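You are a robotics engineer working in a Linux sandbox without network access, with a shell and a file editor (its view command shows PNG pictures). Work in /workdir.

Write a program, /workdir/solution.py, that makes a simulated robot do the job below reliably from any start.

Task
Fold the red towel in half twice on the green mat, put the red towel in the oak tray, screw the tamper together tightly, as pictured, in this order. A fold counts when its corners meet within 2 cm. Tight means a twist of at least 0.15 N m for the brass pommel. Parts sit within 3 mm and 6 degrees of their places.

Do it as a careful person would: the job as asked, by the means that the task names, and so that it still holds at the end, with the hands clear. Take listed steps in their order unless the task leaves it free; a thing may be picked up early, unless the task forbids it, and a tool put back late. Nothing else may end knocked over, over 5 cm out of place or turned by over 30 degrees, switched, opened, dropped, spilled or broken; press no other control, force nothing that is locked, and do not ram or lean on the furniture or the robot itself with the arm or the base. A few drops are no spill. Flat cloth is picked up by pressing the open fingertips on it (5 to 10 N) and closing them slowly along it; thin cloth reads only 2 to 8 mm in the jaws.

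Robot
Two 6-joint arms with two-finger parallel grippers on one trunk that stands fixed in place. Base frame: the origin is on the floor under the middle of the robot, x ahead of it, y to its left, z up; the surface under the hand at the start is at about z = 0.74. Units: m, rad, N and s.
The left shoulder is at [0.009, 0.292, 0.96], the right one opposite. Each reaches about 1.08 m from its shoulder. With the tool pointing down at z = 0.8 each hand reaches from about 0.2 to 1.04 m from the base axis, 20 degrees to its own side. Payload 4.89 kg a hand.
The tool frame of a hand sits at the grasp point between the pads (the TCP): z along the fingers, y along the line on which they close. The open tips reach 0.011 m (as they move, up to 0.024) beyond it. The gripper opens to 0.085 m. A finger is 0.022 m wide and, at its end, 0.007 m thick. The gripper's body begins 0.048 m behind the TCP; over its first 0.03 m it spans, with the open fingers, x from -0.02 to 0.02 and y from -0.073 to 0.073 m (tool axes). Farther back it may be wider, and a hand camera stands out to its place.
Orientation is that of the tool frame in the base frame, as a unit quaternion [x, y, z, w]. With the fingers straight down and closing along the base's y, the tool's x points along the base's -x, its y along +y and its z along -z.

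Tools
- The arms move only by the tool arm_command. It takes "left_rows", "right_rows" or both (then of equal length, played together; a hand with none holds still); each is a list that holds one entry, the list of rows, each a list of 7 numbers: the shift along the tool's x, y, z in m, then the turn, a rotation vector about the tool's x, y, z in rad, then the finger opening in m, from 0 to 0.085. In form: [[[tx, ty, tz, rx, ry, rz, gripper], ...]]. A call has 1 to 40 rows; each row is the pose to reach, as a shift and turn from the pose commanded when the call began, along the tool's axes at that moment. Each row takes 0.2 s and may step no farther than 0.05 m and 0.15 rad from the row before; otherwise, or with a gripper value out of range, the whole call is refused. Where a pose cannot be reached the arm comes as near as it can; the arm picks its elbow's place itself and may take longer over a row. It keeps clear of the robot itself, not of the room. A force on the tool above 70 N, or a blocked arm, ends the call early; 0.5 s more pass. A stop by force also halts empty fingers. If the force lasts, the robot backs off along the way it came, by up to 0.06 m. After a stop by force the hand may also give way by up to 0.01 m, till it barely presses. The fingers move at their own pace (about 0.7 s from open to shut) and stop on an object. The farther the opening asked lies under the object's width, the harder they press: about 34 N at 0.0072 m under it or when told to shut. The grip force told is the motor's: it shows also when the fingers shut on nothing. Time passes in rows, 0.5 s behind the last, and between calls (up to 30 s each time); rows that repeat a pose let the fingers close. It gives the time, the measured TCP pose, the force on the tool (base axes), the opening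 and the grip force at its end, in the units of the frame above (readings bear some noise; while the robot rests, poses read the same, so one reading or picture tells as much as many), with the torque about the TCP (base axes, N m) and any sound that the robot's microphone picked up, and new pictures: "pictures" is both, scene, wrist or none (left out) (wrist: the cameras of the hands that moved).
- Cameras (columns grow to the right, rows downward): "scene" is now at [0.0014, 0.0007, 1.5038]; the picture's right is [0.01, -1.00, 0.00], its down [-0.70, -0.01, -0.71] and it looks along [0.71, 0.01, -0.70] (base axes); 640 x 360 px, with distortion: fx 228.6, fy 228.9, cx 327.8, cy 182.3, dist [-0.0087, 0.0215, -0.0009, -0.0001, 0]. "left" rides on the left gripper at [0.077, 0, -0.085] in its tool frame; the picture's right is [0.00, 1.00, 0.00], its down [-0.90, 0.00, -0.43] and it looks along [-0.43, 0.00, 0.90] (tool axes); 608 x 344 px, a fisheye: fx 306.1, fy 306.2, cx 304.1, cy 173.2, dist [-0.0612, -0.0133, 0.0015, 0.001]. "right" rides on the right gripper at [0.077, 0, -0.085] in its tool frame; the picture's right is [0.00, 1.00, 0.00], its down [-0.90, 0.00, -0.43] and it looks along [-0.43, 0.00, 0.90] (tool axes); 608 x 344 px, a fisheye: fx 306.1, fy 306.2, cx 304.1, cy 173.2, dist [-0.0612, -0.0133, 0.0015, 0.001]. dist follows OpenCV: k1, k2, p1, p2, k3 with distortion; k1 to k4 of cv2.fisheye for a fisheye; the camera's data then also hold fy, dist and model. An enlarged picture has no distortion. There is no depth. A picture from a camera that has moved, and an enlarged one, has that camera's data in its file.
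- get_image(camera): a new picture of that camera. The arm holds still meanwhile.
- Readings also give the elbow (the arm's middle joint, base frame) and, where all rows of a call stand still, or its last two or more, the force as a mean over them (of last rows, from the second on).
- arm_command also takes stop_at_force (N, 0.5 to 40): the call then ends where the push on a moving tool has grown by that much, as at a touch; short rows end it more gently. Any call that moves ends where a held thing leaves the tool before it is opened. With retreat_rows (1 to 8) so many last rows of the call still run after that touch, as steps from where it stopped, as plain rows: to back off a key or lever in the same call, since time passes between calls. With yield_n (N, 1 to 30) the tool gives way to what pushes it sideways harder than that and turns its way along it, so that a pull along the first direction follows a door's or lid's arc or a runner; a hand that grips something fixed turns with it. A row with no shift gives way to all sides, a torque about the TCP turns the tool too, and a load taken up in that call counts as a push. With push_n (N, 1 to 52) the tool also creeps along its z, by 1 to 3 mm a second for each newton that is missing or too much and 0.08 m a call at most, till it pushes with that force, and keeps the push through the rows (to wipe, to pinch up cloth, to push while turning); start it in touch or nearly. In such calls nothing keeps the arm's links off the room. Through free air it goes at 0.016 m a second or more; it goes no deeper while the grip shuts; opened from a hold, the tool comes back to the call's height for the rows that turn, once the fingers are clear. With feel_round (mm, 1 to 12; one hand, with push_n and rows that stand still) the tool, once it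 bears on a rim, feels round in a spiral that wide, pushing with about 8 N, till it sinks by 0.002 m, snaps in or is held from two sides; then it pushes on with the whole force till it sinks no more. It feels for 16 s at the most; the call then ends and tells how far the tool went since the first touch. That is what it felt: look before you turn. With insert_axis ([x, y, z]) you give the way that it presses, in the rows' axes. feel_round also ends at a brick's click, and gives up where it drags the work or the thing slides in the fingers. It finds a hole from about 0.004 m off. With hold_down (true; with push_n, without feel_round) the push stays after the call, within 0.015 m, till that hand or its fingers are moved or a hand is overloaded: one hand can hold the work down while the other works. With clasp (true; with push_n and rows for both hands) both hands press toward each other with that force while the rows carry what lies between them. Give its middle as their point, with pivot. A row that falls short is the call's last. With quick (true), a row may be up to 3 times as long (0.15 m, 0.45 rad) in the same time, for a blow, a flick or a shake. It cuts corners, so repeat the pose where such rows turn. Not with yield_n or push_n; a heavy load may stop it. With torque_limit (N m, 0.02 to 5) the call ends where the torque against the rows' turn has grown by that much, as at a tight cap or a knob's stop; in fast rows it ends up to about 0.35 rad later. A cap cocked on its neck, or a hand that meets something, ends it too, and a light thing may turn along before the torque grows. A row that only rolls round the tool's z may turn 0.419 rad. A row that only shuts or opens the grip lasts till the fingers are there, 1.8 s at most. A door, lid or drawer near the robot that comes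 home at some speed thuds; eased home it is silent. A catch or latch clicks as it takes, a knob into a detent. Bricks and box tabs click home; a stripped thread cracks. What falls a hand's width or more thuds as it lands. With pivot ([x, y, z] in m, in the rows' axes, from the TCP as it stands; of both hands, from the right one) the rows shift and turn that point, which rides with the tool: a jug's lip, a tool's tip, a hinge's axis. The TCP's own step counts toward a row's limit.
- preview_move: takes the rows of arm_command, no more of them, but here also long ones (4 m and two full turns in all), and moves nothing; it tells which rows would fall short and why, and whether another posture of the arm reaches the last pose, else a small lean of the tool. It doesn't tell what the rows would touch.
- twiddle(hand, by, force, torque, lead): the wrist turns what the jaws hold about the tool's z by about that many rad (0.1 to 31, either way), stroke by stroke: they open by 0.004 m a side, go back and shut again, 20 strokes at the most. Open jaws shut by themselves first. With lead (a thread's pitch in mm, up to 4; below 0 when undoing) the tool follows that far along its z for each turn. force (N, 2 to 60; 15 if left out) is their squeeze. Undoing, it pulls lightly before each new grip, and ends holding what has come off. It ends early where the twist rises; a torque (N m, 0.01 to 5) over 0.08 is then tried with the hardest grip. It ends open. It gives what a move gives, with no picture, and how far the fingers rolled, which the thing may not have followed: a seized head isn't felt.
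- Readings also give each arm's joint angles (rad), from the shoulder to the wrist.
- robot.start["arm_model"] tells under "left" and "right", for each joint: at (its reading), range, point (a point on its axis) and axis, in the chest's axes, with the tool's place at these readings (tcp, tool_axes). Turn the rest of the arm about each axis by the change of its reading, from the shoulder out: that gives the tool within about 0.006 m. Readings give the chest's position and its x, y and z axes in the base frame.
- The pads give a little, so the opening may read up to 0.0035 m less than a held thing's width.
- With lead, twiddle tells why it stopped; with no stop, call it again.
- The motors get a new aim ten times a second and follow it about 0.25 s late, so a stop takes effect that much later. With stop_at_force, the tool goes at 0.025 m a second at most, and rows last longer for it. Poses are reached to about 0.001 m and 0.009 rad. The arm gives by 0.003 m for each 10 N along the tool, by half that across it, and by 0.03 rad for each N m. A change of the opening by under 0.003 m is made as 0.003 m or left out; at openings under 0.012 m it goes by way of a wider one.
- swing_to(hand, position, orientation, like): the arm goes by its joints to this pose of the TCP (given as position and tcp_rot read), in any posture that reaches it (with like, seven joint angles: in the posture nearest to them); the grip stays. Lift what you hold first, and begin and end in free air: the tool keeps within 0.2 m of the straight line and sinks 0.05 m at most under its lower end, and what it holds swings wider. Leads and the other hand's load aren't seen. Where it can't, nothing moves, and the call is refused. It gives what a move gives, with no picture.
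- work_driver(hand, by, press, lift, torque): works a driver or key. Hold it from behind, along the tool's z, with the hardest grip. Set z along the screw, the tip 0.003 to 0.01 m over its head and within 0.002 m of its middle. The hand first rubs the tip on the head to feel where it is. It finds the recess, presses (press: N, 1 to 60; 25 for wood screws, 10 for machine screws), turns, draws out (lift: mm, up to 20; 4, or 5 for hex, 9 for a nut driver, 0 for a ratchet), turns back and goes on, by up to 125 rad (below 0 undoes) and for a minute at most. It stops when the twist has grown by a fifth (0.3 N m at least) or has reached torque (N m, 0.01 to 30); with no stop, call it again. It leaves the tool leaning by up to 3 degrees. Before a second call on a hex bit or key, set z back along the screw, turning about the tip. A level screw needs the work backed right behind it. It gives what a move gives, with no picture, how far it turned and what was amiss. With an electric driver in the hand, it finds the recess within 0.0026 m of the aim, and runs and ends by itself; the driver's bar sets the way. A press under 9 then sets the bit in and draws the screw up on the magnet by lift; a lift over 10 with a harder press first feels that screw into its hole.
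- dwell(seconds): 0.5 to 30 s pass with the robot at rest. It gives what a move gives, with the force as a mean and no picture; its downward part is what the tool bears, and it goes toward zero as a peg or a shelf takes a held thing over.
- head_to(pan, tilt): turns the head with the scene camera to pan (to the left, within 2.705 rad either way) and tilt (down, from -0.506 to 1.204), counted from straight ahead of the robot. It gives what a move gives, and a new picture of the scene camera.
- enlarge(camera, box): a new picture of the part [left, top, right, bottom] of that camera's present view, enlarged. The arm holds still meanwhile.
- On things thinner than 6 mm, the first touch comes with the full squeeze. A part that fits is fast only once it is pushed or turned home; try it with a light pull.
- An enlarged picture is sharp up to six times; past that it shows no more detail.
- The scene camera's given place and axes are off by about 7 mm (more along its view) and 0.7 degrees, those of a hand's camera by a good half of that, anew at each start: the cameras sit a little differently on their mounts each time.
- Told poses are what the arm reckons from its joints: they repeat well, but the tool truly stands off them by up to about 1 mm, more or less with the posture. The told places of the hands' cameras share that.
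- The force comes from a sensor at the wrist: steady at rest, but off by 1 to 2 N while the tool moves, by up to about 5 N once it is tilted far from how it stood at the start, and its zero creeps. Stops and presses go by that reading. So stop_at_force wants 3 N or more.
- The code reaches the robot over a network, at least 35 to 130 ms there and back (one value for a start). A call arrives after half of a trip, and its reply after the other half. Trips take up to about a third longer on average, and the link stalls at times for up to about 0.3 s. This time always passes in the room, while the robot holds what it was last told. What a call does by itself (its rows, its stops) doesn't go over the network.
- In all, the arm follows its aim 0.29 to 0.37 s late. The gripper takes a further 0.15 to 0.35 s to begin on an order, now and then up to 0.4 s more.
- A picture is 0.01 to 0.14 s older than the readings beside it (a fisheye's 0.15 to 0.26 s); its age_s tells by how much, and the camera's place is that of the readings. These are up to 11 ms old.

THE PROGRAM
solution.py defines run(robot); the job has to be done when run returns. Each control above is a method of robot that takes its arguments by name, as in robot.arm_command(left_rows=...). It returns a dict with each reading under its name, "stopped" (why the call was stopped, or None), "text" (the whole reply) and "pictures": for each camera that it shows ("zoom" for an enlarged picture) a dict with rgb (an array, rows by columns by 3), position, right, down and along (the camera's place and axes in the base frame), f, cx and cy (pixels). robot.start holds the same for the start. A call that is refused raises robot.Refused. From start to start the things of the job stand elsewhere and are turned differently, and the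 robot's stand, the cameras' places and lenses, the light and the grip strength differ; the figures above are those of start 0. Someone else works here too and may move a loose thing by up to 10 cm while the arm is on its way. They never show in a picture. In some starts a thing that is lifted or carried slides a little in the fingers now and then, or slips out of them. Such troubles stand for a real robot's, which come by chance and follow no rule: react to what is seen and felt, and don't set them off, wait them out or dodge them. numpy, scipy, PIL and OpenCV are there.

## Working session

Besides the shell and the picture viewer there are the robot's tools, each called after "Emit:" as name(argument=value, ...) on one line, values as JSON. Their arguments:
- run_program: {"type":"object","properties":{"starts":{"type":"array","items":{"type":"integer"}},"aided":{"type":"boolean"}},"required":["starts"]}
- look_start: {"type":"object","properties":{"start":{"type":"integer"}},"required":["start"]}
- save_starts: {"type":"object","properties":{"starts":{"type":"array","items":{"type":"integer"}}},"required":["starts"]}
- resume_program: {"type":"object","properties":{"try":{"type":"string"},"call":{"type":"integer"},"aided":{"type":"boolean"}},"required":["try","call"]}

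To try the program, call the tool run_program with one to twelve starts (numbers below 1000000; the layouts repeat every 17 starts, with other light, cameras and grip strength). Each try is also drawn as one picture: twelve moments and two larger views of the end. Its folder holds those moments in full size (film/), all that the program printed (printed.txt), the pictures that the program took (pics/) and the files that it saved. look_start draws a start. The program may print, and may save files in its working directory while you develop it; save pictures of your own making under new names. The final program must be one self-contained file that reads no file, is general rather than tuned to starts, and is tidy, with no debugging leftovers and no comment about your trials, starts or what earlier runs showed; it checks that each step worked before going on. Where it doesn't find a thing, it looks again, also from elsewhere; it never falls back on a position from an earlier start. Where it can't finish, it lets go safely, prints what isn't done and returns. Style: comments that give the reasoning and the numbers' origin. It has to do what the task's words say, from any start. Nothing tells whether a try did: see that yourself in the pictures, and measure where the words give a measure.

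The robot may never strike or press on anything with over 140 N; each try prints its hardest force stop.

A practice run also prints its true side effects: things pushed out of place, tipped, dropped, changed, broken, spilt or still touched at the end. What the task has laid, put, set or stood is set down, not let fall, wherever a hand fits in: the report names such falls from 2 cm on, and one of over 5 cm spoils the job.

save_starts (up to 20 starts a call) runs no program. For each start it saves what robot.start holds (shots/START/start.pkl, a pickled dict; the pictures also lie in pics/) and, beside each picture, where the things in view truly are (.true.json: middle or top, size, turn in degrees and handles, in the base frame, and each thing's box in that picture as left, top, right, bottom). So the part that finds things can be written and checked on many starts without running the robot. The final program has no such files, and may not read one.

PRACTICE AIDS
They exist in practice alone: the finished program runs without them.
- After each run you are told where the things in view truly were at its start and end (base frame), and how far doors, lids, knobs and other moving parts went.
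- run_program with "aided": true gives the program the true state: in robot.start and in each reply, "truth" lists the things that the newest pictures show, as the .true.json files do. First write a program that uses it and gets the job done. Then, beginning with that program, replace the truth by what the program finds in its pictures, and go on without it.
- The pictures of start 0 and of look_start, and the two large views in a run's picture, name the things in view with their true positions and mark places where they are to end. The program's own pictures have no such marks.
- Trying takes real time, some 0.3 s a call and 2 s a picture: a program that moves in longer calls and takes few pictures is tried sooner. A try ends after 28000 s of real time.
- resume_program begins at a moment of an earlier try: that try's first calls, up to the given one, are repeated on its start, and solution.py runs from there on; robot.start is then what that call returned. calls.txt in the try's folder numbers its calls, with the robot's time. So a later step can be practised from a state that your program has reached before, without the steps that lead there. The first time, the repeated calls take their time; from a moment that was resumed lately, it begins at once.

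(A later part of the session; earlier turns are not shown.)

```bash
cd /workdir/dev; cat h_fold.py
```

```text
# ---------------------------------------------------------------------------- folding
#
# A pinch from above takes one layer only. So the first fold ends with the short hems standing out
# over the table's edge, where a hand can take all layers by their faces.

OVERHANG = np.array([0.026, 0.021])     # left and right: enough for a bite, too little to hang down
ADVANCE = 0.006     # how far the lower fingertip goes in over the table


def on_lower_tip(point, rot, gap):
    """The pose that puts the tip of the lower finger, on its inner face, at this point."""
    return point - rot.apply([0, -np.sign(rot.apply([0, 1, 0])[2]) * gap / 2, finger_reach(gap)]), rot, gap


def pitched(yaw, pitch, roll):
    """Fingers pointing toward `yaw` and `pitch` below level. At a roll of +-90 degrees they are one above
    the other, with the camera to their right or left."""
    return Rot.from_rotvec(yaw * UP) * Rot.from_rotvec([0, pitch - np.pi / 2, 0]) * down(roll)


def flattest(arms, poses):
    """The least pitch at which the wrists can take these poses."""
    for pitch in np.arange(0.45, 1.0, 0.05):
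        if all(arms.model[h].reaches(*pose[:2]) for both in poses(pitch) for h, pose in both.items()):
            break
    return pitch


def hem_ridges(cell, sheet):
    """The left hand at the middle of the far hem, the right at the near one. Where the far hand has to
    lean toward the robot to reach, the near one leans too, to make room for it."""
    axes = sheet.box.axes
    far, near = (Tip((sheet.corners[end, "left"] + sheet.corners[end, "right"]) / 2 - end * 0.01 * axes[0], axes[1]) for end in (FAR, NEAR))
    left = Ridge(cell, "left", far, -axes[0], 0.04)
    right = Ridge(cell, "right", near, -axes[0], 0.04, max(left.nod - 0.07, 0))
    left.shift, right.shift = -0.005 * axes[0], 0.005 * axes[0]
    return [left, right]


def hem_places(cell, across):
    """Where the towel's near hem lies, as the mat's `along`, at these places. The head sees the hem and the
    mat's front rim in one picture, so its own error drops out."""
    mat = cell.mat
    along, columns = np.arange(-0.04, 0.09, 0.001) - mat.half[0], np.linspace(*across, 40)
    points = np.concatenate([mat.point(along[:, None], columns), np.full((len(along), 40, 1), MAT)], -1)
    u, v = cell.head_view().pixels(points).mean((0, 1)).astype(int).tolist()
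    rgb = cell.head_view([u - 48, v - 27, u + 48, v + 27]).sample(points)
    SAVE('hem', cv2.resize(rgb, (240, 130)))
    gaps = is_green(rgb).sum(0) * 0.001
    return stats.siegelslopes(gaps, columns)[0] * (across - np.mean(across)) + np.median(gaps) - mat.half[0]


def fold_hanging(cell, sheet):
    """Lifts the towel by the middles of its long hems, so that its halves hang together, turns it to face
    the robot, and draws it onto the mat. Then lays it again with the short hems just over the table's edge."""
    arms, mat, ridges = cell.arms, cell.mat, hem_ridges(cell, sheet)
    LOG('  ridges', [(float(round(p.yaw, 2)), float(round(p.nod, 2))) for p in ridges])
    if any(seen.edge_near(p.edge) is None for p, seen in zip(ridges, hover(cell, ridges))) or not catch(arms, ridges, 0.0009):
        raise Mishap("the towel's hems were not caught")
    half, (along, across) = span(arms) / 2, mat.local((fingertips(arms, "left") + fingertips(arms, "right")) / 2)

    def hands(along, height, across=0.02, turned=1.0):
        angle = sheet.box.yaw + turned * (mat.yaw + np.pi / 2 - sheet.box.yaw)
        return {p.hand: tip_pose(arms, p.hand, at(mat.point(own, across) + SIDE[p.hand] * half * bearing(angle), MAT + height),
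                                 p.yaw + angle - sheet.box.yaw) for p, own in zip(ridges, np.broadcast_to(along, 2))}

    def drape(end):
        carry(arms, hands(before, 0.2), hands(before, 0.1), hands(cell.front + 0.04, 0.045), hands(end - 0.03, 0.02), hands(end, 0.008),
              step=0.025, settle=1)

    before, end = cell.front - 0.04, 0.01 + LONG / 2 - mat.half[0]
    path = [{h: (arms.pos[h] + at(-0.01 * mat.axes[0], 0.08), None, None) for h in HANDS},
            {h: (arms.pos[h] + at(-0.06 * mat.axes[0], 0.2), None, None) for h in HANDS},
            hands(-0.12, 0.22, across, 0.33), hands(-0.14, 0.22, turned=0.67), hands(-0.14, 0.22)]
    LOG('  free', arms.free(*path))
    carry(arms, *path, step=0.03)
    half += 0.012
    carry(arms, hands(-0.14, 0.22), step=0.004, stop_at_force=3)
    half = span(arms) / 2 - 0.001
    TW(arms, 'taut')
    drape(end)
    TW(arms, 'on mat')
    lengths = np.clip(end - hem_places(cell, 0.02 + np.array([half, -half])), 0.13, 0.19)
    LOG('  lengths', lengths)
    carry(arms, hands(-0.01, 0.1), hands(cell.front + 0.05, 0.19), step=0.03)
    drape(cell.front - OVERHANG + lengths)
    TW(arms, 'laid')
    let_go(arms, HANDS)


def jaws_at_edge(cell, across, back, height, pitch, roll, gap=0.0):
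    """The pose with the lower fingertip `back` before the table's edge, pointing at it."""
    mat = cell.mat
    return on_lower_tip(at(mat.point(cell.front - back, across), MAT + height), pitched(mat.yaw, pitch, roll), gap)


def clamp(cell, hand, across, roll):
    """Takes the overhanging hems by their faces: the lower finger goes in beneath them, rises along
    the table's edge to scoop up what droops, and slides in under them before the upper one shuts."""
    arms = cell.arms

    def jaws(back, height, pitch, gap):
        return {hand: jaws_at_edge(cell, across, back, height, pitch, roll, gap)}

    low = flattest(arms, lambda pitch: [jaws(0.05, -0.03, pitch, 0.05), jaws(-ADVANCE, 0.007, pitch, 0)])
    LOG('  pitch', low)
    arms.arrive(jaws(0.06, 0.05, low + 0.2, 0.05))
    arms.follow(jaws(0.05, -0.03, low, 0.05), jaws(0.003, -0.03, low, 0.05), jaws(0.003, -0.004, low, 0.05), step=0.025)
    arms.follow(jaws(0.003, 0.007, low, 0.05), jaws(-ADVANCE, 0.007, low, 0.05), step=0.006)
    arms.follow(jaws(-ADVANCE, 0.007, low, 0), step=0.007, settle=5)
    TW(arms, 'clamped')
    return low


def fold_over(cell, strip):
    """Turns the right half over onto the left one. The right hand has the two corners by their faces, the left
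    one the end of the first crease. They stay low, so that the cloth rolls over without a kink."""
    arms, mat, axes, bite = cell.arms, cell.mat, strip.box.axes, VAR['bite']
    start, end = (mat.local(strip.corners[NEAR, h])[1] - SIDE[h] * bite for h in ("right", "left"))
    end -= 0.001
    pitch = clamp(cell, "right", start, -np.pi / 2)
    far = Pinch(cell, "left", Tip(strip.corners[FAR, "right"] - 0.012 * axes[0], axes[1]), axes[0], 0.034)
    LOG('  far', far.yaw, far.nod)
    arms.arrive({"left": far.pose(0.06)})
    if not catch(arms, [far]):
        raise Mishap("the far corner was not caught")
    held, upright = fingertips(arms, "left")[:2], arms.rot["left"]
    goal = strip.corners[FAR, "left"] - 0.012 * axes[0] - (far.depth - 0.007) * axes[1]

    def hands(k, height, turned, back=0.0, gap=0.0):
        lean = Rot.from_rotvec(-0.7 * k * at(axes[0], 0)) * Rot.from_rotvec(k * twist * UP) * upright
        spot = at(held + k * (goal - held) + back * axes[1], MAT + height + 0.4 * back)
        return {"right": jaws_at_edge(cell, start + k * (end - start), back - ADVANCE + 0.002 * k, height, pitch, (0.98 * turned - 0.5) * np.pi, gap),
                "left": on_lower_tip(spot, lean, gap)}

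    for twist in np.arange(0, 0.6, 0.05):       # the left wrist is near the end of its roll
        if arms.model["left"].reaches(*hands(1, 0.08, 1, 0.06)["left"][:2]):
            break
    LOG('  twist', twist)
    path = [hands(*p) for p in ((0, 0.02, 0.1), (0.1, 0.04, 0.45), (0.3, 0.05, 0.85), (0.6, 0.045, 1), (0.85, 0.035, 1), (1, 0.012, 1))]
    LOG('  free', arms.free(*path))
    carry(arms, *path, step=0.025, settle=1)
    TW(arms, 'over')
    arms.follow(hands(1, 0.012, 1, 0, 0.022), step=0.005, settle=2)
    TW(arms, 'open')
    arms.follow(hands(1, 0.012, 1, 0.04, 0.022), step=0.01)
    arms.follow(hands(1, 0.08, 1, 0.06, 0.022))
    TW(arms, 'free')
    iron(arms, [Pinch(cell, "left", Tip(strip.corners[FAR, "left"] - 0.015 * axes[0], -axes[1]), -axes[0])])


def carry_to_tray(cell, packet, tray, inset=0.044):
    """Takes all four hems by their faces, draws the folded towel wholly onto the mat, and from there lays
    it in the tray. Hanging from its hems it keeps its folds; it lands with its first crease at the far end."""
    arms, mat = cell.arms, cell.mat
    across = mat.local(packet.corners[NEAR, "left"])[1] - inset
    off = across - mat.local(packet.box.centre)[1]
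    for drawn in (0, 0.009, 0.018):
        low = clamp(cell, "left", across, np.pi / 2)
        arms.go("left", *jaws_at_edge(cell, across, -ADVANCE, 0.022, low, np.pi / 2), step=0.008, settle=2)
        TW(arms, 'raised')
        if holds(arms, "left", 0.0037):     # four layers read 3.8 mm or more, three 3.5 mm
            break
        arms.follow(*[{"left": jaws_at_edge(cell, across, back, 0.007, low, np.pi / 2, gap)}        # draws the hems farther out
                      for back, gap in ((-ADVANCE, 0), (0.003, 0))], step=0.005, settle=1)
        arms.go("left", gap=0.025, settle=2)
        arms.go("left", *jaws_at_edge(cell, across, 0.06, 0.007, low, np.pi / 2, 0.025), step=0.02)
        TW(arms, 'drawn out')
    else:
        raise Mishap("not all four layers were caught")

    def hand(place, along, height, pitch, gap=0):
        """Held left of its middle, the towel hangs a little to the left, so the hand starts farther right."""
        floor, aside = TRAY_FLOOR if place is tray else MAT, np.interp(along, [-0.064, 0.04], [0, -0.012])
        return {"left": on_lower_tip(at(place.point(along + drawn * (along < 0), off + aside), floor + height), pitched(place.yaw, pitch, np.pi / 2), gap)}

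    def lay(place):
        """The pitch keeps the lower knuckle off the table and the tray's rim."""
        carry(arms, *[hand(place, *pose) for pose in ((0.08, 0.16, 1.1), (0.04, 0.1, 1.0), (-0.022, 0.045, 0.9), (-0.064, 0.014, 0.85))],
              step=0.02, settle=1)
        TW(arms, 'laid')
        arms.follow(hand(place, -0.064, 0.014, 0.85, 0.025), step=0.012, settle=2)
        TW(arms, 'open')

    spot = Rectangle(mat.point(-0.03, across - off), TRAY, mat.yaw)
    carry(arms, *[{"left": jaws_at_edge(cell, across, back, height, pitch, np.pi / 2)} for back, height, pitch in (
        (-0.02, 0.06, low), (-0.07, 0.14, 0.8))], hand(spot, 0.02, 0.22, 1.1), hand(spot, 0.08, 0.21, 1.1), step=0.025, settle=1)
    lay(spot)
    arms.follow(hand(spot, -0.064, 0.014, 0.85), step=0.007, settle=4)
    TW(arms, 'shut')
    reply = carry(arms, hand(spot, -0.04, 0.12, 1.0), hand(spot, 0.03, 0.23, 1.1), hand(tray, 0.08, 0.23, 1.1), step=0.025, settle=2, pictures="wrist")
    TW(arms, 'over tray')
    seen = fit_tray(cell.view("left", reply["pictures"]["left"]), tray.centre, 0.12)
    if seen and np.linalg.norm(seen.centre - tray.centre) > 0.012:      # somebody has moved it
        tray = seen
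        carry(arms, hand(tray, 0.08, 0.23, 1.1), step=0.025, settle=2)
    lay(tray)
    arms.follow(hand(tray, -0.092, 0.04, 0.85, 0.025), hand(tray, -0.112, 0.12, 1.1, 0.025), step=0.015)
    TW(arms, 'free')


def put_down(cell):
    """After a mishap: a hand that still holds the towel lays it on the mat, and the hands rise clear."""
    arms = cell.arms
    holding = [h for h in HANDS if holds(arms, h)]
    if holding:
        with contextlib.suppress(Mishap):
            return lay_from_one(cell, holding[0])
    let_go(arms, HANDS)


def check_in_tray(cell):
    """Still a quarter of the open towel, and all of it within the tray's walls."""
    tray = find_tray(cell)
    top = Top(cell.view("left"), cell.mat, cell.mat.local(tray.centre)[1], tray)
    KEEP(cell, top); wzoom(cell, 'left', at(tray.centre, MAT), 100, 'w')
    packet = Sheet(top)
    if not packet.measures(LONG / 2, SHORT / 2, 0.022) or tray.depth(top.outline).min() < 0.002:
        raise Mishap("the towel does not lie folded in the tray")
    return packet, tray


def smooth_top_corner(cell, packet, tray):
    """The jaws may have turned up the top layer's corner. The finger needs 1 cm beside it."""
    tip = packet.tip(NEAR, "left")
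    tip.xy = tip.xy + tip.inward * max(0.016 - tray.depth(tip.xy), 0) * np.sqrt(2)
    pinch = Pinch(cell, "left", tip, -packet.box.axes[0])
    pinch.floor = TRAY_FLOOR + 0.003
    LOG('  room', tray.depth(tip.xy), pinch.yaw, pinch.nod)
    if np.isfinite(pinch.cost):
        iron(cell.arms, [pinch])


def fold_towel(cell):
    """Each stage is measured before the next; whatever went wrong, the towel is spread anew."""
    random = np.random.default_rng(0)
    for _ in range(12):
        try:
            fold_hanging(cell, spread(cell, random))
            strip = Sheet(look_down(cell, -0.1))
            if not strip.measures(LONG / 2, SHORT, 0.015):
                raise Mishap("the first fold is askew")
            fold_over(cell, strip)
            packet = Sheet(look_down(cell, -0.1)); wzoom(cell, 'left', at(packet.box.centre, MAT), 75, 'w')
            if not packet.measures(LONG / 2, SHORT / 2, 0.015) or packet.top_layer_off() > 0.018:
                raise Mishap("the second fold is askew")
            carry_to_tray(cell, packet, find_tray(cell))
            smooth_top_corner(cell, *check_in_tray(cell))
            check_in_tray(cell)
            TW(cell.arms, 'END')
            return
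        except Mishap as mishap:
            print(f"{mishap}; trying again")
            LOG('MISHAP', mishap)
            put_down(cell)
    raise Trouble("too many attempts at the towel went wrong")
```

```bash
cd /workdir/dev; cat a_head.py dbg.py b_motion.py
```

```text
import contextlib
import copy
import functools
import itertools

import cv2
import numpy as np
from scipy import ndimage, optimize, stats
from scipy.spatial.transform import Rotation as Rot

HANDS = ("left", "right")
SIDE = {"left": 1.0, "right": -1.0}          # sign of y on each hand's own side
OTHER = {"left": "right", "right": "left"}
UP = np.array([0.0, 0.0, 1.0])


class Trouble(Exception):
    """A step cannot be finished; the text says why."""


class Mishap(Trouble):
    """An attempt went wrong in a way that a fresh attempt can mend."""


def unit(v):
    v = np.asarray(v, float)
    return v / (np.linalg.norm(v) + 1e-12)


def wrap(angle, period=2 * np.pi):
    return (angle + period / 2) % period - period / 2


def heading(v):
    return float(np.arctan2(v[1], v[0]))


def bearing(angle):
    return np.array([np.cos(angle), np.sin(angle)])


def at(xy, z):
    return np.array([xy[0], xy[1], z], float)


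def down(yaw=0.0, nod=0.0):
    """Fingers down. At yaw 0 they close along the base's y and the camera is on the robot's
    side. nod swings the fingers away from the camera about their closing line, so both
    fingertips stay equally high."""
    return Rot.from_rotvec([0, 0, yaw]) * Rot.from_quat([0, 1, 0, 0]) * Rot.from_rotvec([0, -nod, 0])


import time as _time, pickle as _pickle
_T0=_time.time()
def LOG(*a):
    with open('log.txt','a') as f:
        f.write(' '.join(str(np.round(x,3).tolist()) if isinstance(x,(np.ndarray,float,np.floating)) else str(x) for x in a)+'\n')
_N=[0]
def SAVE(name,im):
    _N[0]+=1
    cv2.imwrite(f'd{_N[0]:03d}_{name}.jpg',im[...,::-1] if im.ndim==3 else im,[cv2.IMWRITE_JPEG_QUALITY,90])
_TRUTH={}
def TRUE(reply,name):
    for t in reply.get('truth',[]): _TRUTH[t['name']]=t
    return _TRUTH.get(name)
def TW(a,tag):
    t=TRUE(a.reply,'red towel'); C=t and np.array(t['own_corners'])
    d=[] if not t else np.round([1000*np.linalg.norm(C[i]-C[j]) for i,j in ((0,3),(1,2),(0,1),(2,3),(0,2),(1,3))]).astype(int).tolist()
    LOG(f"[{a.reply['clock']:.0f}s]",tag,*( (str(np.round(C*1000).astype(int).tolist()).replace(' ',''),t['lies_open'],str(d).replace(' ','')) if t else ()),'w',*[float(round(a.width(h)*1000,1)) for h in HANDS], 'STOP '+str(a.reply['stopped'])[:100] if a.reply['stopped'] else '')
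    if 'short' in a.reply['text'] or 'out of reach' in a.reply['text']: LOG('    TEXT',[l[:200] for l in a.reply['text'].split('\n') if 'short' in l or 'reach' in l])
    return C
def KEEP(cell,top):
    C=TW(cell.arms,'look'); SAVE('top',top.rgb)
    cv2.imwrite(f'k{_N[0]:03d}.png',top.rgb[...,::-1])
    with open(f'k{_N[0]:03d}.txt','w') as f: f.write(repr(dict(C=None if C is None else C.tolist(),mat=[cell.mat.centre.tolist(),cell.mat.half.tolist(),float(cell.mat.yaw)])))
    top.n=_N[0]
def AID(cell,tips):
    C=np.array(_TRUTH['red towel']['own_corners'])
    for t in tips: t.corner=float(np.linalg.norm(C[:,:2]-t.xy,axis=1).min()<0.012)
def MARK(top,tips,pinches):
    im=top.rgb.copy(); P=lambda xy: tuple(int(round(v)) for v in top.plan.to_cell(xy))
    cv2.drawContours(im,cv2.findContours(top.mask.astype(np.uint8),0,1)[0],-1,(255,255,0),1)
    for t in tips: cv2.circle(im,P(t.xy),int(3+5*max(t.corner,0)),(0,255,255),1)
    for p in pinches:
        cv2.line(im,P(p.edge),P(p.edge+p.inward*p.depth),(0,0,255),2)
    if 'red towel' in _TRUTH:
        for i,c in enumerate(_TRUTH['red towel']['own_corners']): cv2.putText(im,str(i),tuple(np.array(P(np.array(c)))+[-4,4]),0,0.45,(0,0,0),1)
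    cv2.imwrite(f'd{top.n:03d}_top.jpg',im[...,::-1])
CAP=1e9; VAR={'bite':0.036}
# ---------------------------------------------------------------------------- motion

class ArmModel:
    """Kinematics from robot.start["arm_model"], to pick poses that the arm can reach."""

    def __init__(self, model, chest):
        self.used = [i for i, a in enumerate(model["axis"]) if np.linalg.norm(a) > 0.5]
        self.home = np.array(model["at"])[self.used]
        self.limits = np.array(model["range"])[self.used]
        self.points = np.array(model["point"])[self.used] + chest
        self.axes = np.array([unit(model["axis"][i]) for i in self.used])
        self.tcp = np.array(model["tcp"]) + chest
        self.tool = Rot.from_matrix(np.array(model["tool_axes"]).T).as_matrix()

    def forward(self, q):
        turn, shift, points, axes = np.eye(3), np.zeros(3), [], []
        for own, point, axis in zip(Rot.from_rotvec(self.axes * (q - self.home)[:, None]).as_matrix(),
                                    self.points, self.axes):
            points.append(turn @ point + shift)
            axes.append(turn @ axis)
            shift = shift + turn @ (point - own @ point)
            turn = turn @ own
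        return turn @ self.tcp + shift, turn @ self.tool, np.array(points), np.array(axes)

    def reaches(self, position, rot, bend=0.3):
        """True if the pose is reached in the start's posture with the elbow bent by `bend`."""
        q, goal = self.home.copy(), rot.as_matrix()
        for _ in range(30):
            tcp, tool, points, axes = self.forward(q)
            error = np.r_[position - tcp, 0.3 * Rot.from_matrix(goal @ tool.T).as_rotvec()]
            if np.linalg.norm(error) < 5e-4:
                return q[2] > bend and abs(q[4]) > 0.35 and abs(q[5]) < self.limits[5, 1] - 0.1
            jac = np.vstack([np.cross(axes, tcp - points).T, 0.3 * axes.T])
            step = np.linalg.solve(jac.T @ jac + 1e-4 * np.eye(6), jac.T @ error)
            q = np.clip(q + step * min(1.0, 0.5 / np.abs(step).max()), *self.limits.T)
        return False


class Arms:
    """Moves both hands to poses in the base frame and keeps track of what was commanded."""

    def __init__(self, robot):
        self.robot, self.reply = robot, robot.start
        chest = np.array(self.reply["chest position"])
        self.model = {h: ArmModel(self.reply["arm_model"][h], chest) for h in HANDS}
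        self.pos = {h: self.measured(h)[0] for h in HANDS}
        self.rot = {h: self.measured(h)[1] for h in HANDS}
        self.gap = {h: min(0.085, self.width(h)) for h in HANDS}

    def measured(self, hand):
        return np.array(self.reply[hand + "_position"]), Rot.from_quat(self.reply[hand + "_tcp_rot"])

    def width(self, hand):
        return self.reply[hand + "_width"]

    def force(self, hand):
        return np.array(self.reply.get(hand + "_mean force", self.reply[hand + "_wrist_force"]))

    def take_reply(self, reply):
        """After a stop or a press the commanded pose is no longer the last row: where the
        reading differs by more than the arm's accuracy (1 mm, 0.009 rad), go by the reading."""
        self.reply = reply
        for hand in HANDS:
            pos, rot = self.measured(hand)
            if np.linalg.norm(pos - self.pos[hand]) > 0.0015:
                self.pos[hand] = pos
            if (rot.inv() * self.rot[hand]).magnitude() > 0.012:
                self.rot[hand] = rot
        return reply

    def rows(self, paths):
        return {h + "_rows": [[np.r_[self.rot[h].inv().apply(p - self.pos[h]), (self.rot[h].inv() * r).as_rotvec(), g].tolist()
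                               for p, r, g in path]] for h, path in paths.items()}

    def play(self, paths, **options):
        """paths: for each hand equally many (position, rotation, opening), one a row."""
        for first in range(0, len(next(iter(paths.values()))), 40):
            part = {h: path[first:first + 40] for h, path in paths.items()}
            reply = self.robot.arm_command(**self.rows(part), **options)
            for hand, path in part.items():
                self.pos[hand], self.rot[hand], self.gap[hand] = path[-1]
            if self.take_reply(reply)["stopped"]:
                if 'as was asked' not in reply['stopped'] and 'left the tool' not in reply['stopped']: LOG('HARDSTOP', reply['clock'], reply['stopped'][:150])
                break
        return self.reply

    def paths(self, waypoints, step=0.045):
        """Straight lines through waypoints, each {hand: (position, rotation, opening)}; None
        keeps a value. The hands arrive together. Rows may step 0.05 m and 0.15 rad at most."""
        hands = {h for w in waypoints for h in w}
        now = {h: (self.pos[h], self.rot[h], self.gap[h]) for h in hands}
        paths = {h: [] for h in hands}
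        for waypoint in waypoints:
            goal = {h: tuple(old if new is None else new for new, old in
                             zip(waypoint.get(h, (None,) * 3), now[h])) for h in hands}
            shift = {h: np.asarray(goal[h][0], float) - now[h][0] for h in hands}
            turn = {h: (now[h][1].inv() * goal[h][1]).as_rotvec() for h in hands}
            count = max(1, *(int(np.ceil(max(np.linalg.norm(shift[h]) / step, np.linalg.norm(turn[h]) / 0.145)))
                             for h in hands))
            for h in hands:
                paths[h] += [(now[h][0] + shift[h] * k, now[h][1] * Rot.from_rotvec(turn[h] * k), goal[h][2])
                             for k in np.arange(1, count + 1) / count]
                now[h] = paths[h][-1]
        return paths

    def follow(self, *waypoints, step=0.045, settle=0, **options):
        return self.play({h: p + p[-1:] * settle for h, p in self.paths(waypoints, step).items()}, **options)

    def free(self, *waypoints):
        """Asks the robot whether it can go this way without meeting itself or falling short."""
        paths = {h: p[::-1][::1 + len(p) // 41][::-1] for h, p in self.paths(waypoints).items()}
        text = self.robot.preview_move(**self.rows(paths))["text"]
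        if "fall short" in text: LOG('   preview:', text[:150])
        return "fall short" not in text

    def way(self, goal, *then):
        """How the hands get to their poses: together, or one after the other if they would meet."""
        singly = [{h: pose} for h, pose in goal.items()]
        return next((way for way in ([goal], singly, singly[::-1]) if self.free(*way, *then)), None)

    def draw_back(self):
        """Each hand goes up and to its own side, as soon as the other leaves it room."""
        for hand in HANDS * 2:
            raised = at(self.pos[hand], max(self.pos[hand][2], 0.92))
            aside = {hand: self.pose(hand, [0.65, SIDE[hand] * 0.33, 1.0], -SIDE[hand] * 0.8)}
            for via in (raised, raised + [0, SIDE[hand] * 0.1, 0], raised + [-0.1, 0, 0.05]):
                if self.free({hand: (via, None, None)}, aside):
                    self.follow({hand: (via, None, None)}, aside)
                    break

    def arrive(self, goal, **options):
        way = self.way(goal)
        if not way:
            self.draw_back()
            way = self.way(goal)
        if not way:
            raise Mishap("the hands could not get there")
        return self.follow(*way, **options)

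    def go(self, hand, position=None, rot=None, gap=None, **options):
        return self.follow({hand: (position, rot, gap)}, **options)

    def leaning(self, hand, position, yaw=0.0, least=0.0):
        """The most upright rotation that reaches there: leaning the fingers away from the
        shoulder brings the wrist nearer to it."""
        away = unit(np.asarray(position)[:2] - self.model[hand].points[0][:2])
        for lean in np.arange(least, 1.5, 0.08):
            rot = Rot.from_rotvec(lean * np.array([away[1], -away[0], 0])) * down(yaw)
            if self.model[hand].reaches(position, rot, 0.4):
                break
        return rot

    def pose(self, hand, position, yaw=0.0, gap=None):
        position = np.asarray(position, float)
        return position, self.leaning(hand, position, yaw), gap
```

```bash
cd /workdir/dev; cat f_cloth.py g_spread.py
```

```text
# ---------------------------------------------------------------------------- handling cloth

TIP = 0.024     # the shut fingertips lie this far beyond the TCP


def fingertips(arms, hand):
    return arms.pos[hand] + arms.rot[hand].apply([0, 0, TIP])


def span(arms):
    return np.linalg.norm(fingertips(arms, "left") - fingertips(arms, "right"))


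def tip_pose(arms, hand, point, yaw, gap=None, lean=0.0):
    """The pose that puts the fingertips at this point."""
    rot = arms.leaning(hand, np.asarray(point) + TIP * UP, yaw, lean)
    return point - rot.apply([0, 0, TIP]), rot, gap


def finger_reach(gap):
    """How far the tips lie beyond the TCP: 0.011 m open, 0.024 m shut, on an arc in between."""
    return TIP - 0.013 * (gap / 0.085) ** 2.3


class Pinch:
    """How a hand takes an edge of cloth: one finger `depth` inside it and one just beyond it,
    closing along `inward`, with the camera turned toward `away` as far as that allows."""

    pins = 1    # the inner finger stays put while the jaws shut

    def __init__(self, cell, hand, tip, away, depth=0.034, least_nod=0.0):
        self.hand, self.edge, self.depth, self.floor, self.cost = hand, tip.xy, depth, MAT, np.inf
        self.shift = np.zeros(2)        # where to go after a miss
        choices = []
        for skew, flip, nod in itertools.product(np.arange(-1.2, 1.21, 0.2), (0, np.pi), np.arange(least_nod, 0.7, 0.07)):
            yaw = -SIDE[hand] * 0.8 + wrap(heading(tip.inward) + np.pi / 2 + skew + flip + SIDE[hand] * 0.8)
            clear_of_cards = cell.mat.local(tip.xy - 0.12 * bearing(yaw))[0] < cell.mat.half[0] + 0.025
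            if abs(yaw + SIDE[hand] * 0.8) < 2.5 and clear_of_cards:
                choices.append((2 * abs(skew) + 2 * nod + 0.3 * (1 + bearing(yaw) @ away) ** 2, yaw, nod, skew))
        for cost, self.yaw, self.nod, skew in sorted(choices):
            self.inward = bearing(heading(tip.inward) + skew)
            if all(cell.arms.model[hand].reaches(*self.pose(lift)[:2], bend) for lift, bend in ((0, 0.3), (0.09, 0.15))):
                self.cost = cost
                break

    def over(self, xy, lift, gap, rot):
        """A nodding finger, 0.022 m wide, touches with one edge; that edge goes to the spot."""
        return at(xy, self.floor + 0.002 + lift) - rot.apply([min(0.009, 0.05 * self.nod), 0, finger_reach(gap)]), rot, gap

    def pose(self, lift=0.0):
        gap = self.depth + 0.008
        return self.over(self.edge + self.inward * (self.depth - gap / 2), lift, gap, down(self.yaw, self.nod))


class Ridge(Pinch):
    """Both fingers on the cloth, shutting evenly on a ridge that rises at the tip."""

    pins = 0

    def pose(self, lift=0.0):
        return self.over(self.edge, lift, self.depth, down(self.yaw, self.nod))


def is_clear(mat, xy):
    """Whether a finger fits beside this point: parts may touch the mat's right rim, the tray stands 19 mm
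    from its left one, and the cards 40 mm behind it."""
    along, across = mat.local(xy)
    return -0.012 < along + mat.half[0] and along < mat.half[0] - 0.008 and 0.012 - mat.half[1] < across < mat.half[1] - 0.004


def holds(arms, hand, least=0.0006):
    """One layer reads 1.5 mm in the jaws, a hem that is barely caught 1 mm, empty jaws under 0.4 mm."""
    return arms.gap[hand] == 0 and arms.width(hand) > least


def touch_down(arms, pose, pinches):
    """Brings the fingertips onto the cloth, gently enough to feel a part or the tray's rim in their way."""
    arms.follow({p.hand: pose(p, 0.032) for p in pinches}, settle=1)
    if arms.follow({p.hand: pose(p, 0.002) for p in pinches}, step=0.005, settle=1, stop_at_force=8)["stopped"]:
        LOG('  touched', [arms.pos[p.hand][2] - pose(p, 0)[0][2] for p in pinches])
        if max(arms.pos[p.hand][2] - pose(p, 0)[0][2] for p in pinches) > 0.016:
            raise Mishap("a finger met something beside the towel")


def gather(arms, pinches):
    """Presses the open tips on with 7 N and shuts them slowly. The hand moves along as they shut, so
    that the inner finger pins the cloth and the outer one gathers the edge against it."""
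    touch_down(arms, lambda p, lift: p.pose(lift), pinches)
    paths = {}
    for p in pinches:
        gap = arms.gap[p.hand]
        steps = np.linspace(gap, 0.014, 5)[1:]
        asked = np.r_[[gap] * 4, steps, 0, 0, 0]
        reached = np.r_[[gap] * 5, steps, 0.007, 0.003]     # the fingers lag by a row
        paths[p.hand] = [(arms.pos[p.hand] + at(p.pins * p.inward * (gap - r) / 2, 0), arms.rot[p.hand], g)
                         for g, r in zip(asked, reached)]
    arms.play(paths, push_n=7)
    arms.follow({p.hand: (arms.pos[p.hand] + 0.015 * UP, None, 0) for p in pinches}, settle=1)
    TW(arms, 'pinched')


def catch(arms, pinches, least=0.00135):
    """Tells whether all these hands got hold. A miss, or a hem barely caught, is tried again a little deeper."""
    empty = list(pinches)
    for _ in range(4):
        gather(arms, empty)
        empty = [p for p in empty if not holds(arms, p.hand, least)]
        if not empty:
            break
        for p in empty:
            p.depth, p.edge = p.depth + 0.004, p.edge + p.shift
    return not empty


def hover(cell, pinches):
    """Brings the hands over their spots and looks again from there, since the towel may have been moved."""
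    if not all(np.isfinite(p.cost) for p in pinches):
        raise Mishap("the towel lies out of reach")
    reply = cell.arms.arrive({p.hand: p.pose(0.09) for p in pinches}, settle=2, pictures="wrist")
    return [Top(cell.view(p.hand, reply["pictures"].get(p.hand)), cell.mat) for p in pinches]


def carry(arms, *waypoints, **options):
    """Moves hands that hold cloth, and checks that they still do."""
    reply = arms.follow(*waypoints, **options)
    if not all(holds(arms, h) for h in waypoints[0]):
        TW(arms, 'SLIP')
        raise Mishap("the towel slipped out of the fingers")
    if reply["stopped"] and "stop_at_force" not in options:
        TW(arms, 'STOPPED')
        raise Mishap("a hand was stopped while it carried the towel")
    return reply


def let_go(arms, hands):
    arms.follow({h: (None, None, 0.025) for h in hands}, settle=1)
    arms.follow({h: (arms.pos[h] + 0.07 * UP, None, None) for h in hands})


def iron(arms, pinches, reach=0.07):
    """Lays curled corners flat: the inner finger pins the cloth `reach` from the corner, and the outer one
    sweeps out to it as the jaws open. That one is tilted 3 mm clear, so as not to drag the towel."""
    def pose(p, gap, lift):
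        tilt = Rot.from_rotvec(0.003 / (gap + 0.007) * np.array([-p.inward[1], p.inward[0], 0]))
        return p.over(p.edge + p.inward * (reach - gap / 2), 0.001 + lift, gap, tilt * down(p.yaw, p.nod))

    asked = np.r_[[0.013] * 4, np.linspace(0.02, reach - 0.009, 7), [reach - 0.009] * 3]
    reached = np.r_[asked[0], asked[:-1]]
    arms.arrive({p.hand: pose(p, asked[0], 0.05) for p in pinches})
    touch_down(arms, lambda p, lift: pose(p, asked[0], lift), pinches)
    arms.play({p.hand: [(*pose(p, r, 0.002)[:2], g) for g, r in zip(asked, reached)] for p in pinches}, push_n=5)
    arms.follow(*[{p.hand: (arms.pos[p.hand] + lift, None, reach - 0.005) for p in pinches}       # well up, in case cloth clings
                  for lift in ([0, 0, 0.05], [-0.04, 0, 0.15])])
    TW(arms, 'ironed')


# ---------------------------------------------------------------------------- spreading the towel
#
# Cloth that hangs from two points and is drawn onto the table lands with its own corners trailing.
# From such a corner a hem leads to the next hold, and a towel held by a long hem lands flat.

# How blunt a corner may be. A far one curls up, and shows all its curl. A near one curls down, so the mat
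# hides most of it until the towel is lifted.
BLUNT = {FAR: 0.011, NEAR: 0.009}


def hanging_length(cell, hands):
    """How far the towel hangs below the fingertips, by the head's picture. It is dark from that side,
    so it is told from the oak and the floor by red and blue together."""
    tips = [fingertips(cell.arms, h) for h in hands]
    reach, drop = 0.06 + np.linalg.norm(tips[0] - tips[-1]) / 2, np.arange(0, 0.43, 0.003)
    points = np.mean(tips, 0) + np.arange(-reach, reach, 0.003)[:, None] * at(cell.mat.axes[1], 0) - drop[:, None, None] * UP
    view = cell.head_view()
    red, blue = tints(view.sample(points), view.rgb)
    cloth = largest(morph(morph((red > 0.55) & (red + 2 * blue > 0.35), cv2.MORPH_CLOSE, 4), cv2.MORPH_OPEN, 1))
    SAVE('sheet', np.hstack([view.sample(points), view.sample(points) * cloth[..., None]]))
    return drop[cloth.any(1)].max() if cloth.sum() > 300 else 0.3


def lay_from_two(cell, pinches):
    """Lifts the towel by two points, draws it taut, and drags it over the table's front edge onto the mat.
    The jaws reach 2 cm below a hem, and that strip would flop over. With the fingers leaning toward
    each other, as the corners' diagonals do, the hem itself is what is taut."""
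    arms, mat = cell.arms, cell.mat
    left, right = (fingertips(arms, h)[:2] for h in HANDS)
    middle, half, angle = (left + right) / 2, span(arms) / 2, wrap(heading(left - right) - mat.yaw - np.pi / 2)

    def hands(along, height, lean, turned=1.0):
        """In the end side by side, with the cameras outward."""
        centre, way = middle + turned * (mat.point(along, 0.01) - middle), bearing(mat.yaw + np.pi / 2 + (1 - turned) * angle)
        poses = {}
        for p in pinches:
            side = SIDE[p.hand]
            point, yaw = at(centre + side * half * way, MAT + height), p.yaw + turned * (mat.yaw - side * np.pi / 2 - p.yaw)
            rot = Rot.from_rotvec(side * lean * at(-mat.axes[0], 0)) * tip_pose(arms, p.hand, point, yaw)[1]
            poses[p.hand] = point - rot.apply([0, 0, TIP]), rot, None
        return poses

    path = [hands(-0.06, *pose) for pose in ((0.12, 0, 0.1), (0.24, 0, 0.4), (0.32, 0.4, 0.7), (0.36, 0.9))]
    if not arms.free(*path):
        raise Mishap("the arms would meet in lifting the towel")
    carry(arms, *path, settle=1)
    TW(arms, 'lifted')
    half = 0.215
    carry(arms, hands(-0.06, 0.36, 0.9), step=0.005, stop_at_force=3)
    half, length = min(span(arms) / 2 - 0.001, 0.167), hanging_length(cell, HANDS)
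    TW(arms, 'taut'); LOG('  span', span(arms), 'length', length)
    front, end = cell.front, np.clip(length - mat.half[0], 0.08, 0.1)
    extra = max(length - 0.26, 0)       # what is longer than the mat is deep is piled up at the held end
    path = [(front - 0.13, min(length + 0.05, 0.36), 0.9), (front - 0.13, 0.05, 0.9),      # creased flaps get below the edge,
            (front - 0.04, 0.05, 0.9), (front - 0.02, 0.11, 0.9),                          # which then combs them out
            (end - 0.11 + extra, 0.11 + extra, 0.9), (end - 0.07 + 0.7 * extra, 0.07 + 1.5 * extra, 0.4), (end - 0.03, 0.025, 0), (end, 0.008, 0)]
    carry(arms, *[hands(*pose) for pose in path], step=0.04)
    TW(arms, 'laid')
    let_go(arms, HANDS)


def lay_from_one(cell, hand):
    """Lays the towel across the mat from one hand, so that its lowest corner trails."""
    arms, mat, side, other = cell.arms, cell.mat, SIDE[hand], OTHER[hand]

    def over(across, height):
        return {hand: tip_pose(arms, hand, at(mat.point(-0.02, side * across), MAT + height), -side * 0.8)}

    LOG('  one hand', hand)
    raised = {h: at(arms.pos[h], max(arms.pos[h][2], MAT + 0.25)) for h in HANDS}
    ahead = at(max(-0.06 - mat.local(fingertips(arms, hand))[0], 0) * mat.axes[0], 0)       # first of all, over the table
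    arms.follow(*[{h: (raised[h] + k * ahead, None, 0.04 * (h == other)) for h in HANDS} for k in (0, 1)])
    arms.arrive({other: arms.pose(other, at(mat.point(-0.06, -side * 0.44), MAT + 0.3), side * 0.8)})
    carry(arms, over(-0.03, 0.4), over(-0.13, 0.44), step=0.035, settle=3)
    length = hanging_length(cell, [hand])
    TW(arms, 'hangs'); LOG('  length', length)
    end = min(length - 0.13, 0.17)
    carry(arms, over(-0.13, min(length + 0.02, 0.44)), over(end, max(length - 0.3, 0) + 0.04), over(end, 0.015), step=0.035)
    let_go(arms, [hand])


def merit(top, a, b):
    """What two tips are worth as holds: best are corners at the ends of a long hem. Stripes along the
    line between them show a hem that no other layer covers; lifting a covered one twists the towel."""
    apart = np.linalg.norm(a.xy - b.xy)
    hem = top.hem_between(a.xy, b.xy) ** 2 * np.interp(apart, [0.24, 0.29, 0.34], [0, 0.7, 1])
    return a.corner + b.corner + 3 * min(apart / LONG, 1) + 4 * hem


def choose_pair(cell, top, tips, chance):
    """The best two tips that the hands can take side by side; one behind the other, the arms would meet.
    chance() keeps a choice that leads nowhere from being repeated."""
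    pairs = [(a, b) for a, b in itertools.permutations(tips, 2) if np.linalg.norm(a.xy - b.xy) > 0.16 and unit(a.xy - b.xy)[1] > 0.5]
    for a, b in sorted(pairs, key=lambda pair: chance() - merit(top, *pair))[:6]:
        pinches = [Pinch(cell, h, tip, SIDE[h] * unit(a.xy - b.xy)) for h, tip in zip(HANDS, (a, b))]
        if all(np.isfinite(p.cost) for p in pinches) and cell.arms.way(*[{p.hand: p.pose(lift) for p in pinches} for lift in (0.09, 0)]):
            LOG('  pair', a.xy, b.xy, a.corner, b.corner, 'hem', top.hem_between(a.xy, b.xy), 'cost', sum(p.cost for p in pinches), [float(round(p.yaw, 2)) for p in pinches])
            return pinches
    return None


def fetch(cell):
    """Takes the towel where it lies widest, on the mat or beside it, and lays it across the mat."""
    arms, mat = cell.arms, cell.mat
    for across in (0, 0.25, -0.2):
        top = look_down(cell, across=across)
        room = ndimage.distance_transform_edt(top.mask).clip(0, 30) * (mat.local(top.plan.xy)[..., 0] > cell.front + 0.012)
        if top.shows_towel and not top.mask[:, [0, -1]].any():
            break
    else:
        raise Trouble("the red towel is not to be seen on the table")
    if mat.local(top.outline)[:, 1].max() > mat.half[1]:
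        room *= np.abs(find_tray(cell).depth(top.plan.xy) - 0.003) > 0.028      # no finger on the tray's rim
    spot = top.plan.xy.reshape(-1, 2)[(room + 20 * mat.depth(top.plan.xy)).argmax()]
    hand = "left" if mat.local(spot)[1] > -0.05 else "right"
    ridge = Ridge(cell, hand, Tip(spot, mat.axes[1]), -mat.axes[0], 0.036)
    arms.arrive({OTHER[hand]: arms.pose(OTHER[hand], at(mat.point(-0.06, -SIDE[hand] * 0.36), MAT + 0.3))})
    arms.arrive({hand: ridge.pose(0.07)})
    arms.go(hand, *ridge.pose(), step=0.005, stop_at_force=6)
    ridge.floor += arms.pos[hand][2] - ridge.pose()[0][2]
    if not catch(arms, [ridge]):
        raise Mishap("the towel was not caught")
    lay_from_one(cell, hand)
    return -SIDE[hand] * mat.axes[1]


def open_out(cell, top, trailing, chance):
    """One round of spreading. `trailing` is the side on which the last round left a corner; returns the next."""
    arms, mat = cell.arms, cell.mat
    tips = [tip for tip in top.tips() if is_clear(mat, tip.xy)] if top.shows_towel else []
    for tip in tips if trailing is not None else ():
        tip.corner += 0.5 * ((top.outline - tip.xy) @ trailing < 0.03).all()
    pinches = choose_pair(cell, top, tips, chance)
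    MARK(top, tips, pinches or [])
    if not pinches:
        return fetch(cell)
    for p, seen in zip(pinches, hover(cell, pinches)):
        LOG('  refine', p.hand, p.edge, seen.edge_near(p.edge), 'yaw', p.yaw, 'nod', p.nod)
        p.edge = seen.edge_near(p.edge)
        if p.edge is None:
            raise Mishap("the towel is not where it was")
    if not catch(arms, pinches):
        raise Mishap("the towel was not caught")
    lay_from_two(cell, pinches)
    return -mat.axes[0]


def lies_open(sheet):
    """Flat but for curled corners, and lengthwise on the mat."""
    mat = sheet.top.mat
    return (sheet.top.share > 0.93 and sheet.measures(SHORT, LONG, 0.025) and max(sheet.blunt.values()) < 0.03
            and abs(sheet.box.yaw - mat.yaw) < 0.3 and mat.depth(list(sheet.corners.values())).min() > -0.02)


def smooth(cell, sheet):
    """The far hem was held last: it may have flopped over toward the robot, about 3 cm wide, and its corners
    curl up. Near corners mostly curl down, which sweeping does not mend, so only too blunt ones are tried."""
    def sweep(tips, reach=0.07):
        pinches = [Pinch(cell, h, tip, SIDE[h] * axes[1]) for h, tip in tips.items() if is_clear(cell.mat, tip.xy)]
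        if not pinches or not all(np.isfinite(p.cost) for p in pinches):
            return sheet
        iron(cell.arms, pinches, reach)
        return Sheet(look_down(cell))

    axes = sheet.box.axes
    if sheet.top.share > 0.85 and sheet.measures(SHORT - 0.03, LONG, 0.014):
        LOG('  unflop')
        sheet = sweep({h: Tip(sheet.corners[FAR, h] + np.array([0.022, -0.035 * SIDE[h]]) @ axes, -axes[0]) for h in HANDS}, 0.085)
    for end, allowed in ((FAR, 0), (NEAR, BLUNT[NEAR])):
        if lies_open(sheet):
            sheet = sweep({h: sheet.tip(end, h) for h in HANDS if sheet.blunt[end, h] >= allowed})
    return sheet


def spread(cell, random):
    trailing, leeway, best, stalled = None, 0.0, 0.0, 0
    for _ in range(25):
        top = look_down(cell)
        if top.shows_towel:
            sheet = smooth(cell, Sheet(top))
            top = sheet.top
            if lies_open(sheet):
                if all(blunt < BLUNT[end] + leeway for (end, _), blunt in sheet.blunt.items()):
                    return sheet
                leeway += 0.0007        # a corner may be creased for good
        if cell.arms.reply['clock'] > CAP: raise Trouble('cap')
        stalled = 0 if top.share > min(best + 0.03, 0.85) else stalled + 1
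        best = max(best, top.share) if stalled else top.share
        trailing = open_out(cell, top, trailing, lambda: random.uniform(0, min(0.3 + 0.5 * stalled, 2.5)))
    raise Mishap("the towel does not lie open yet")
```

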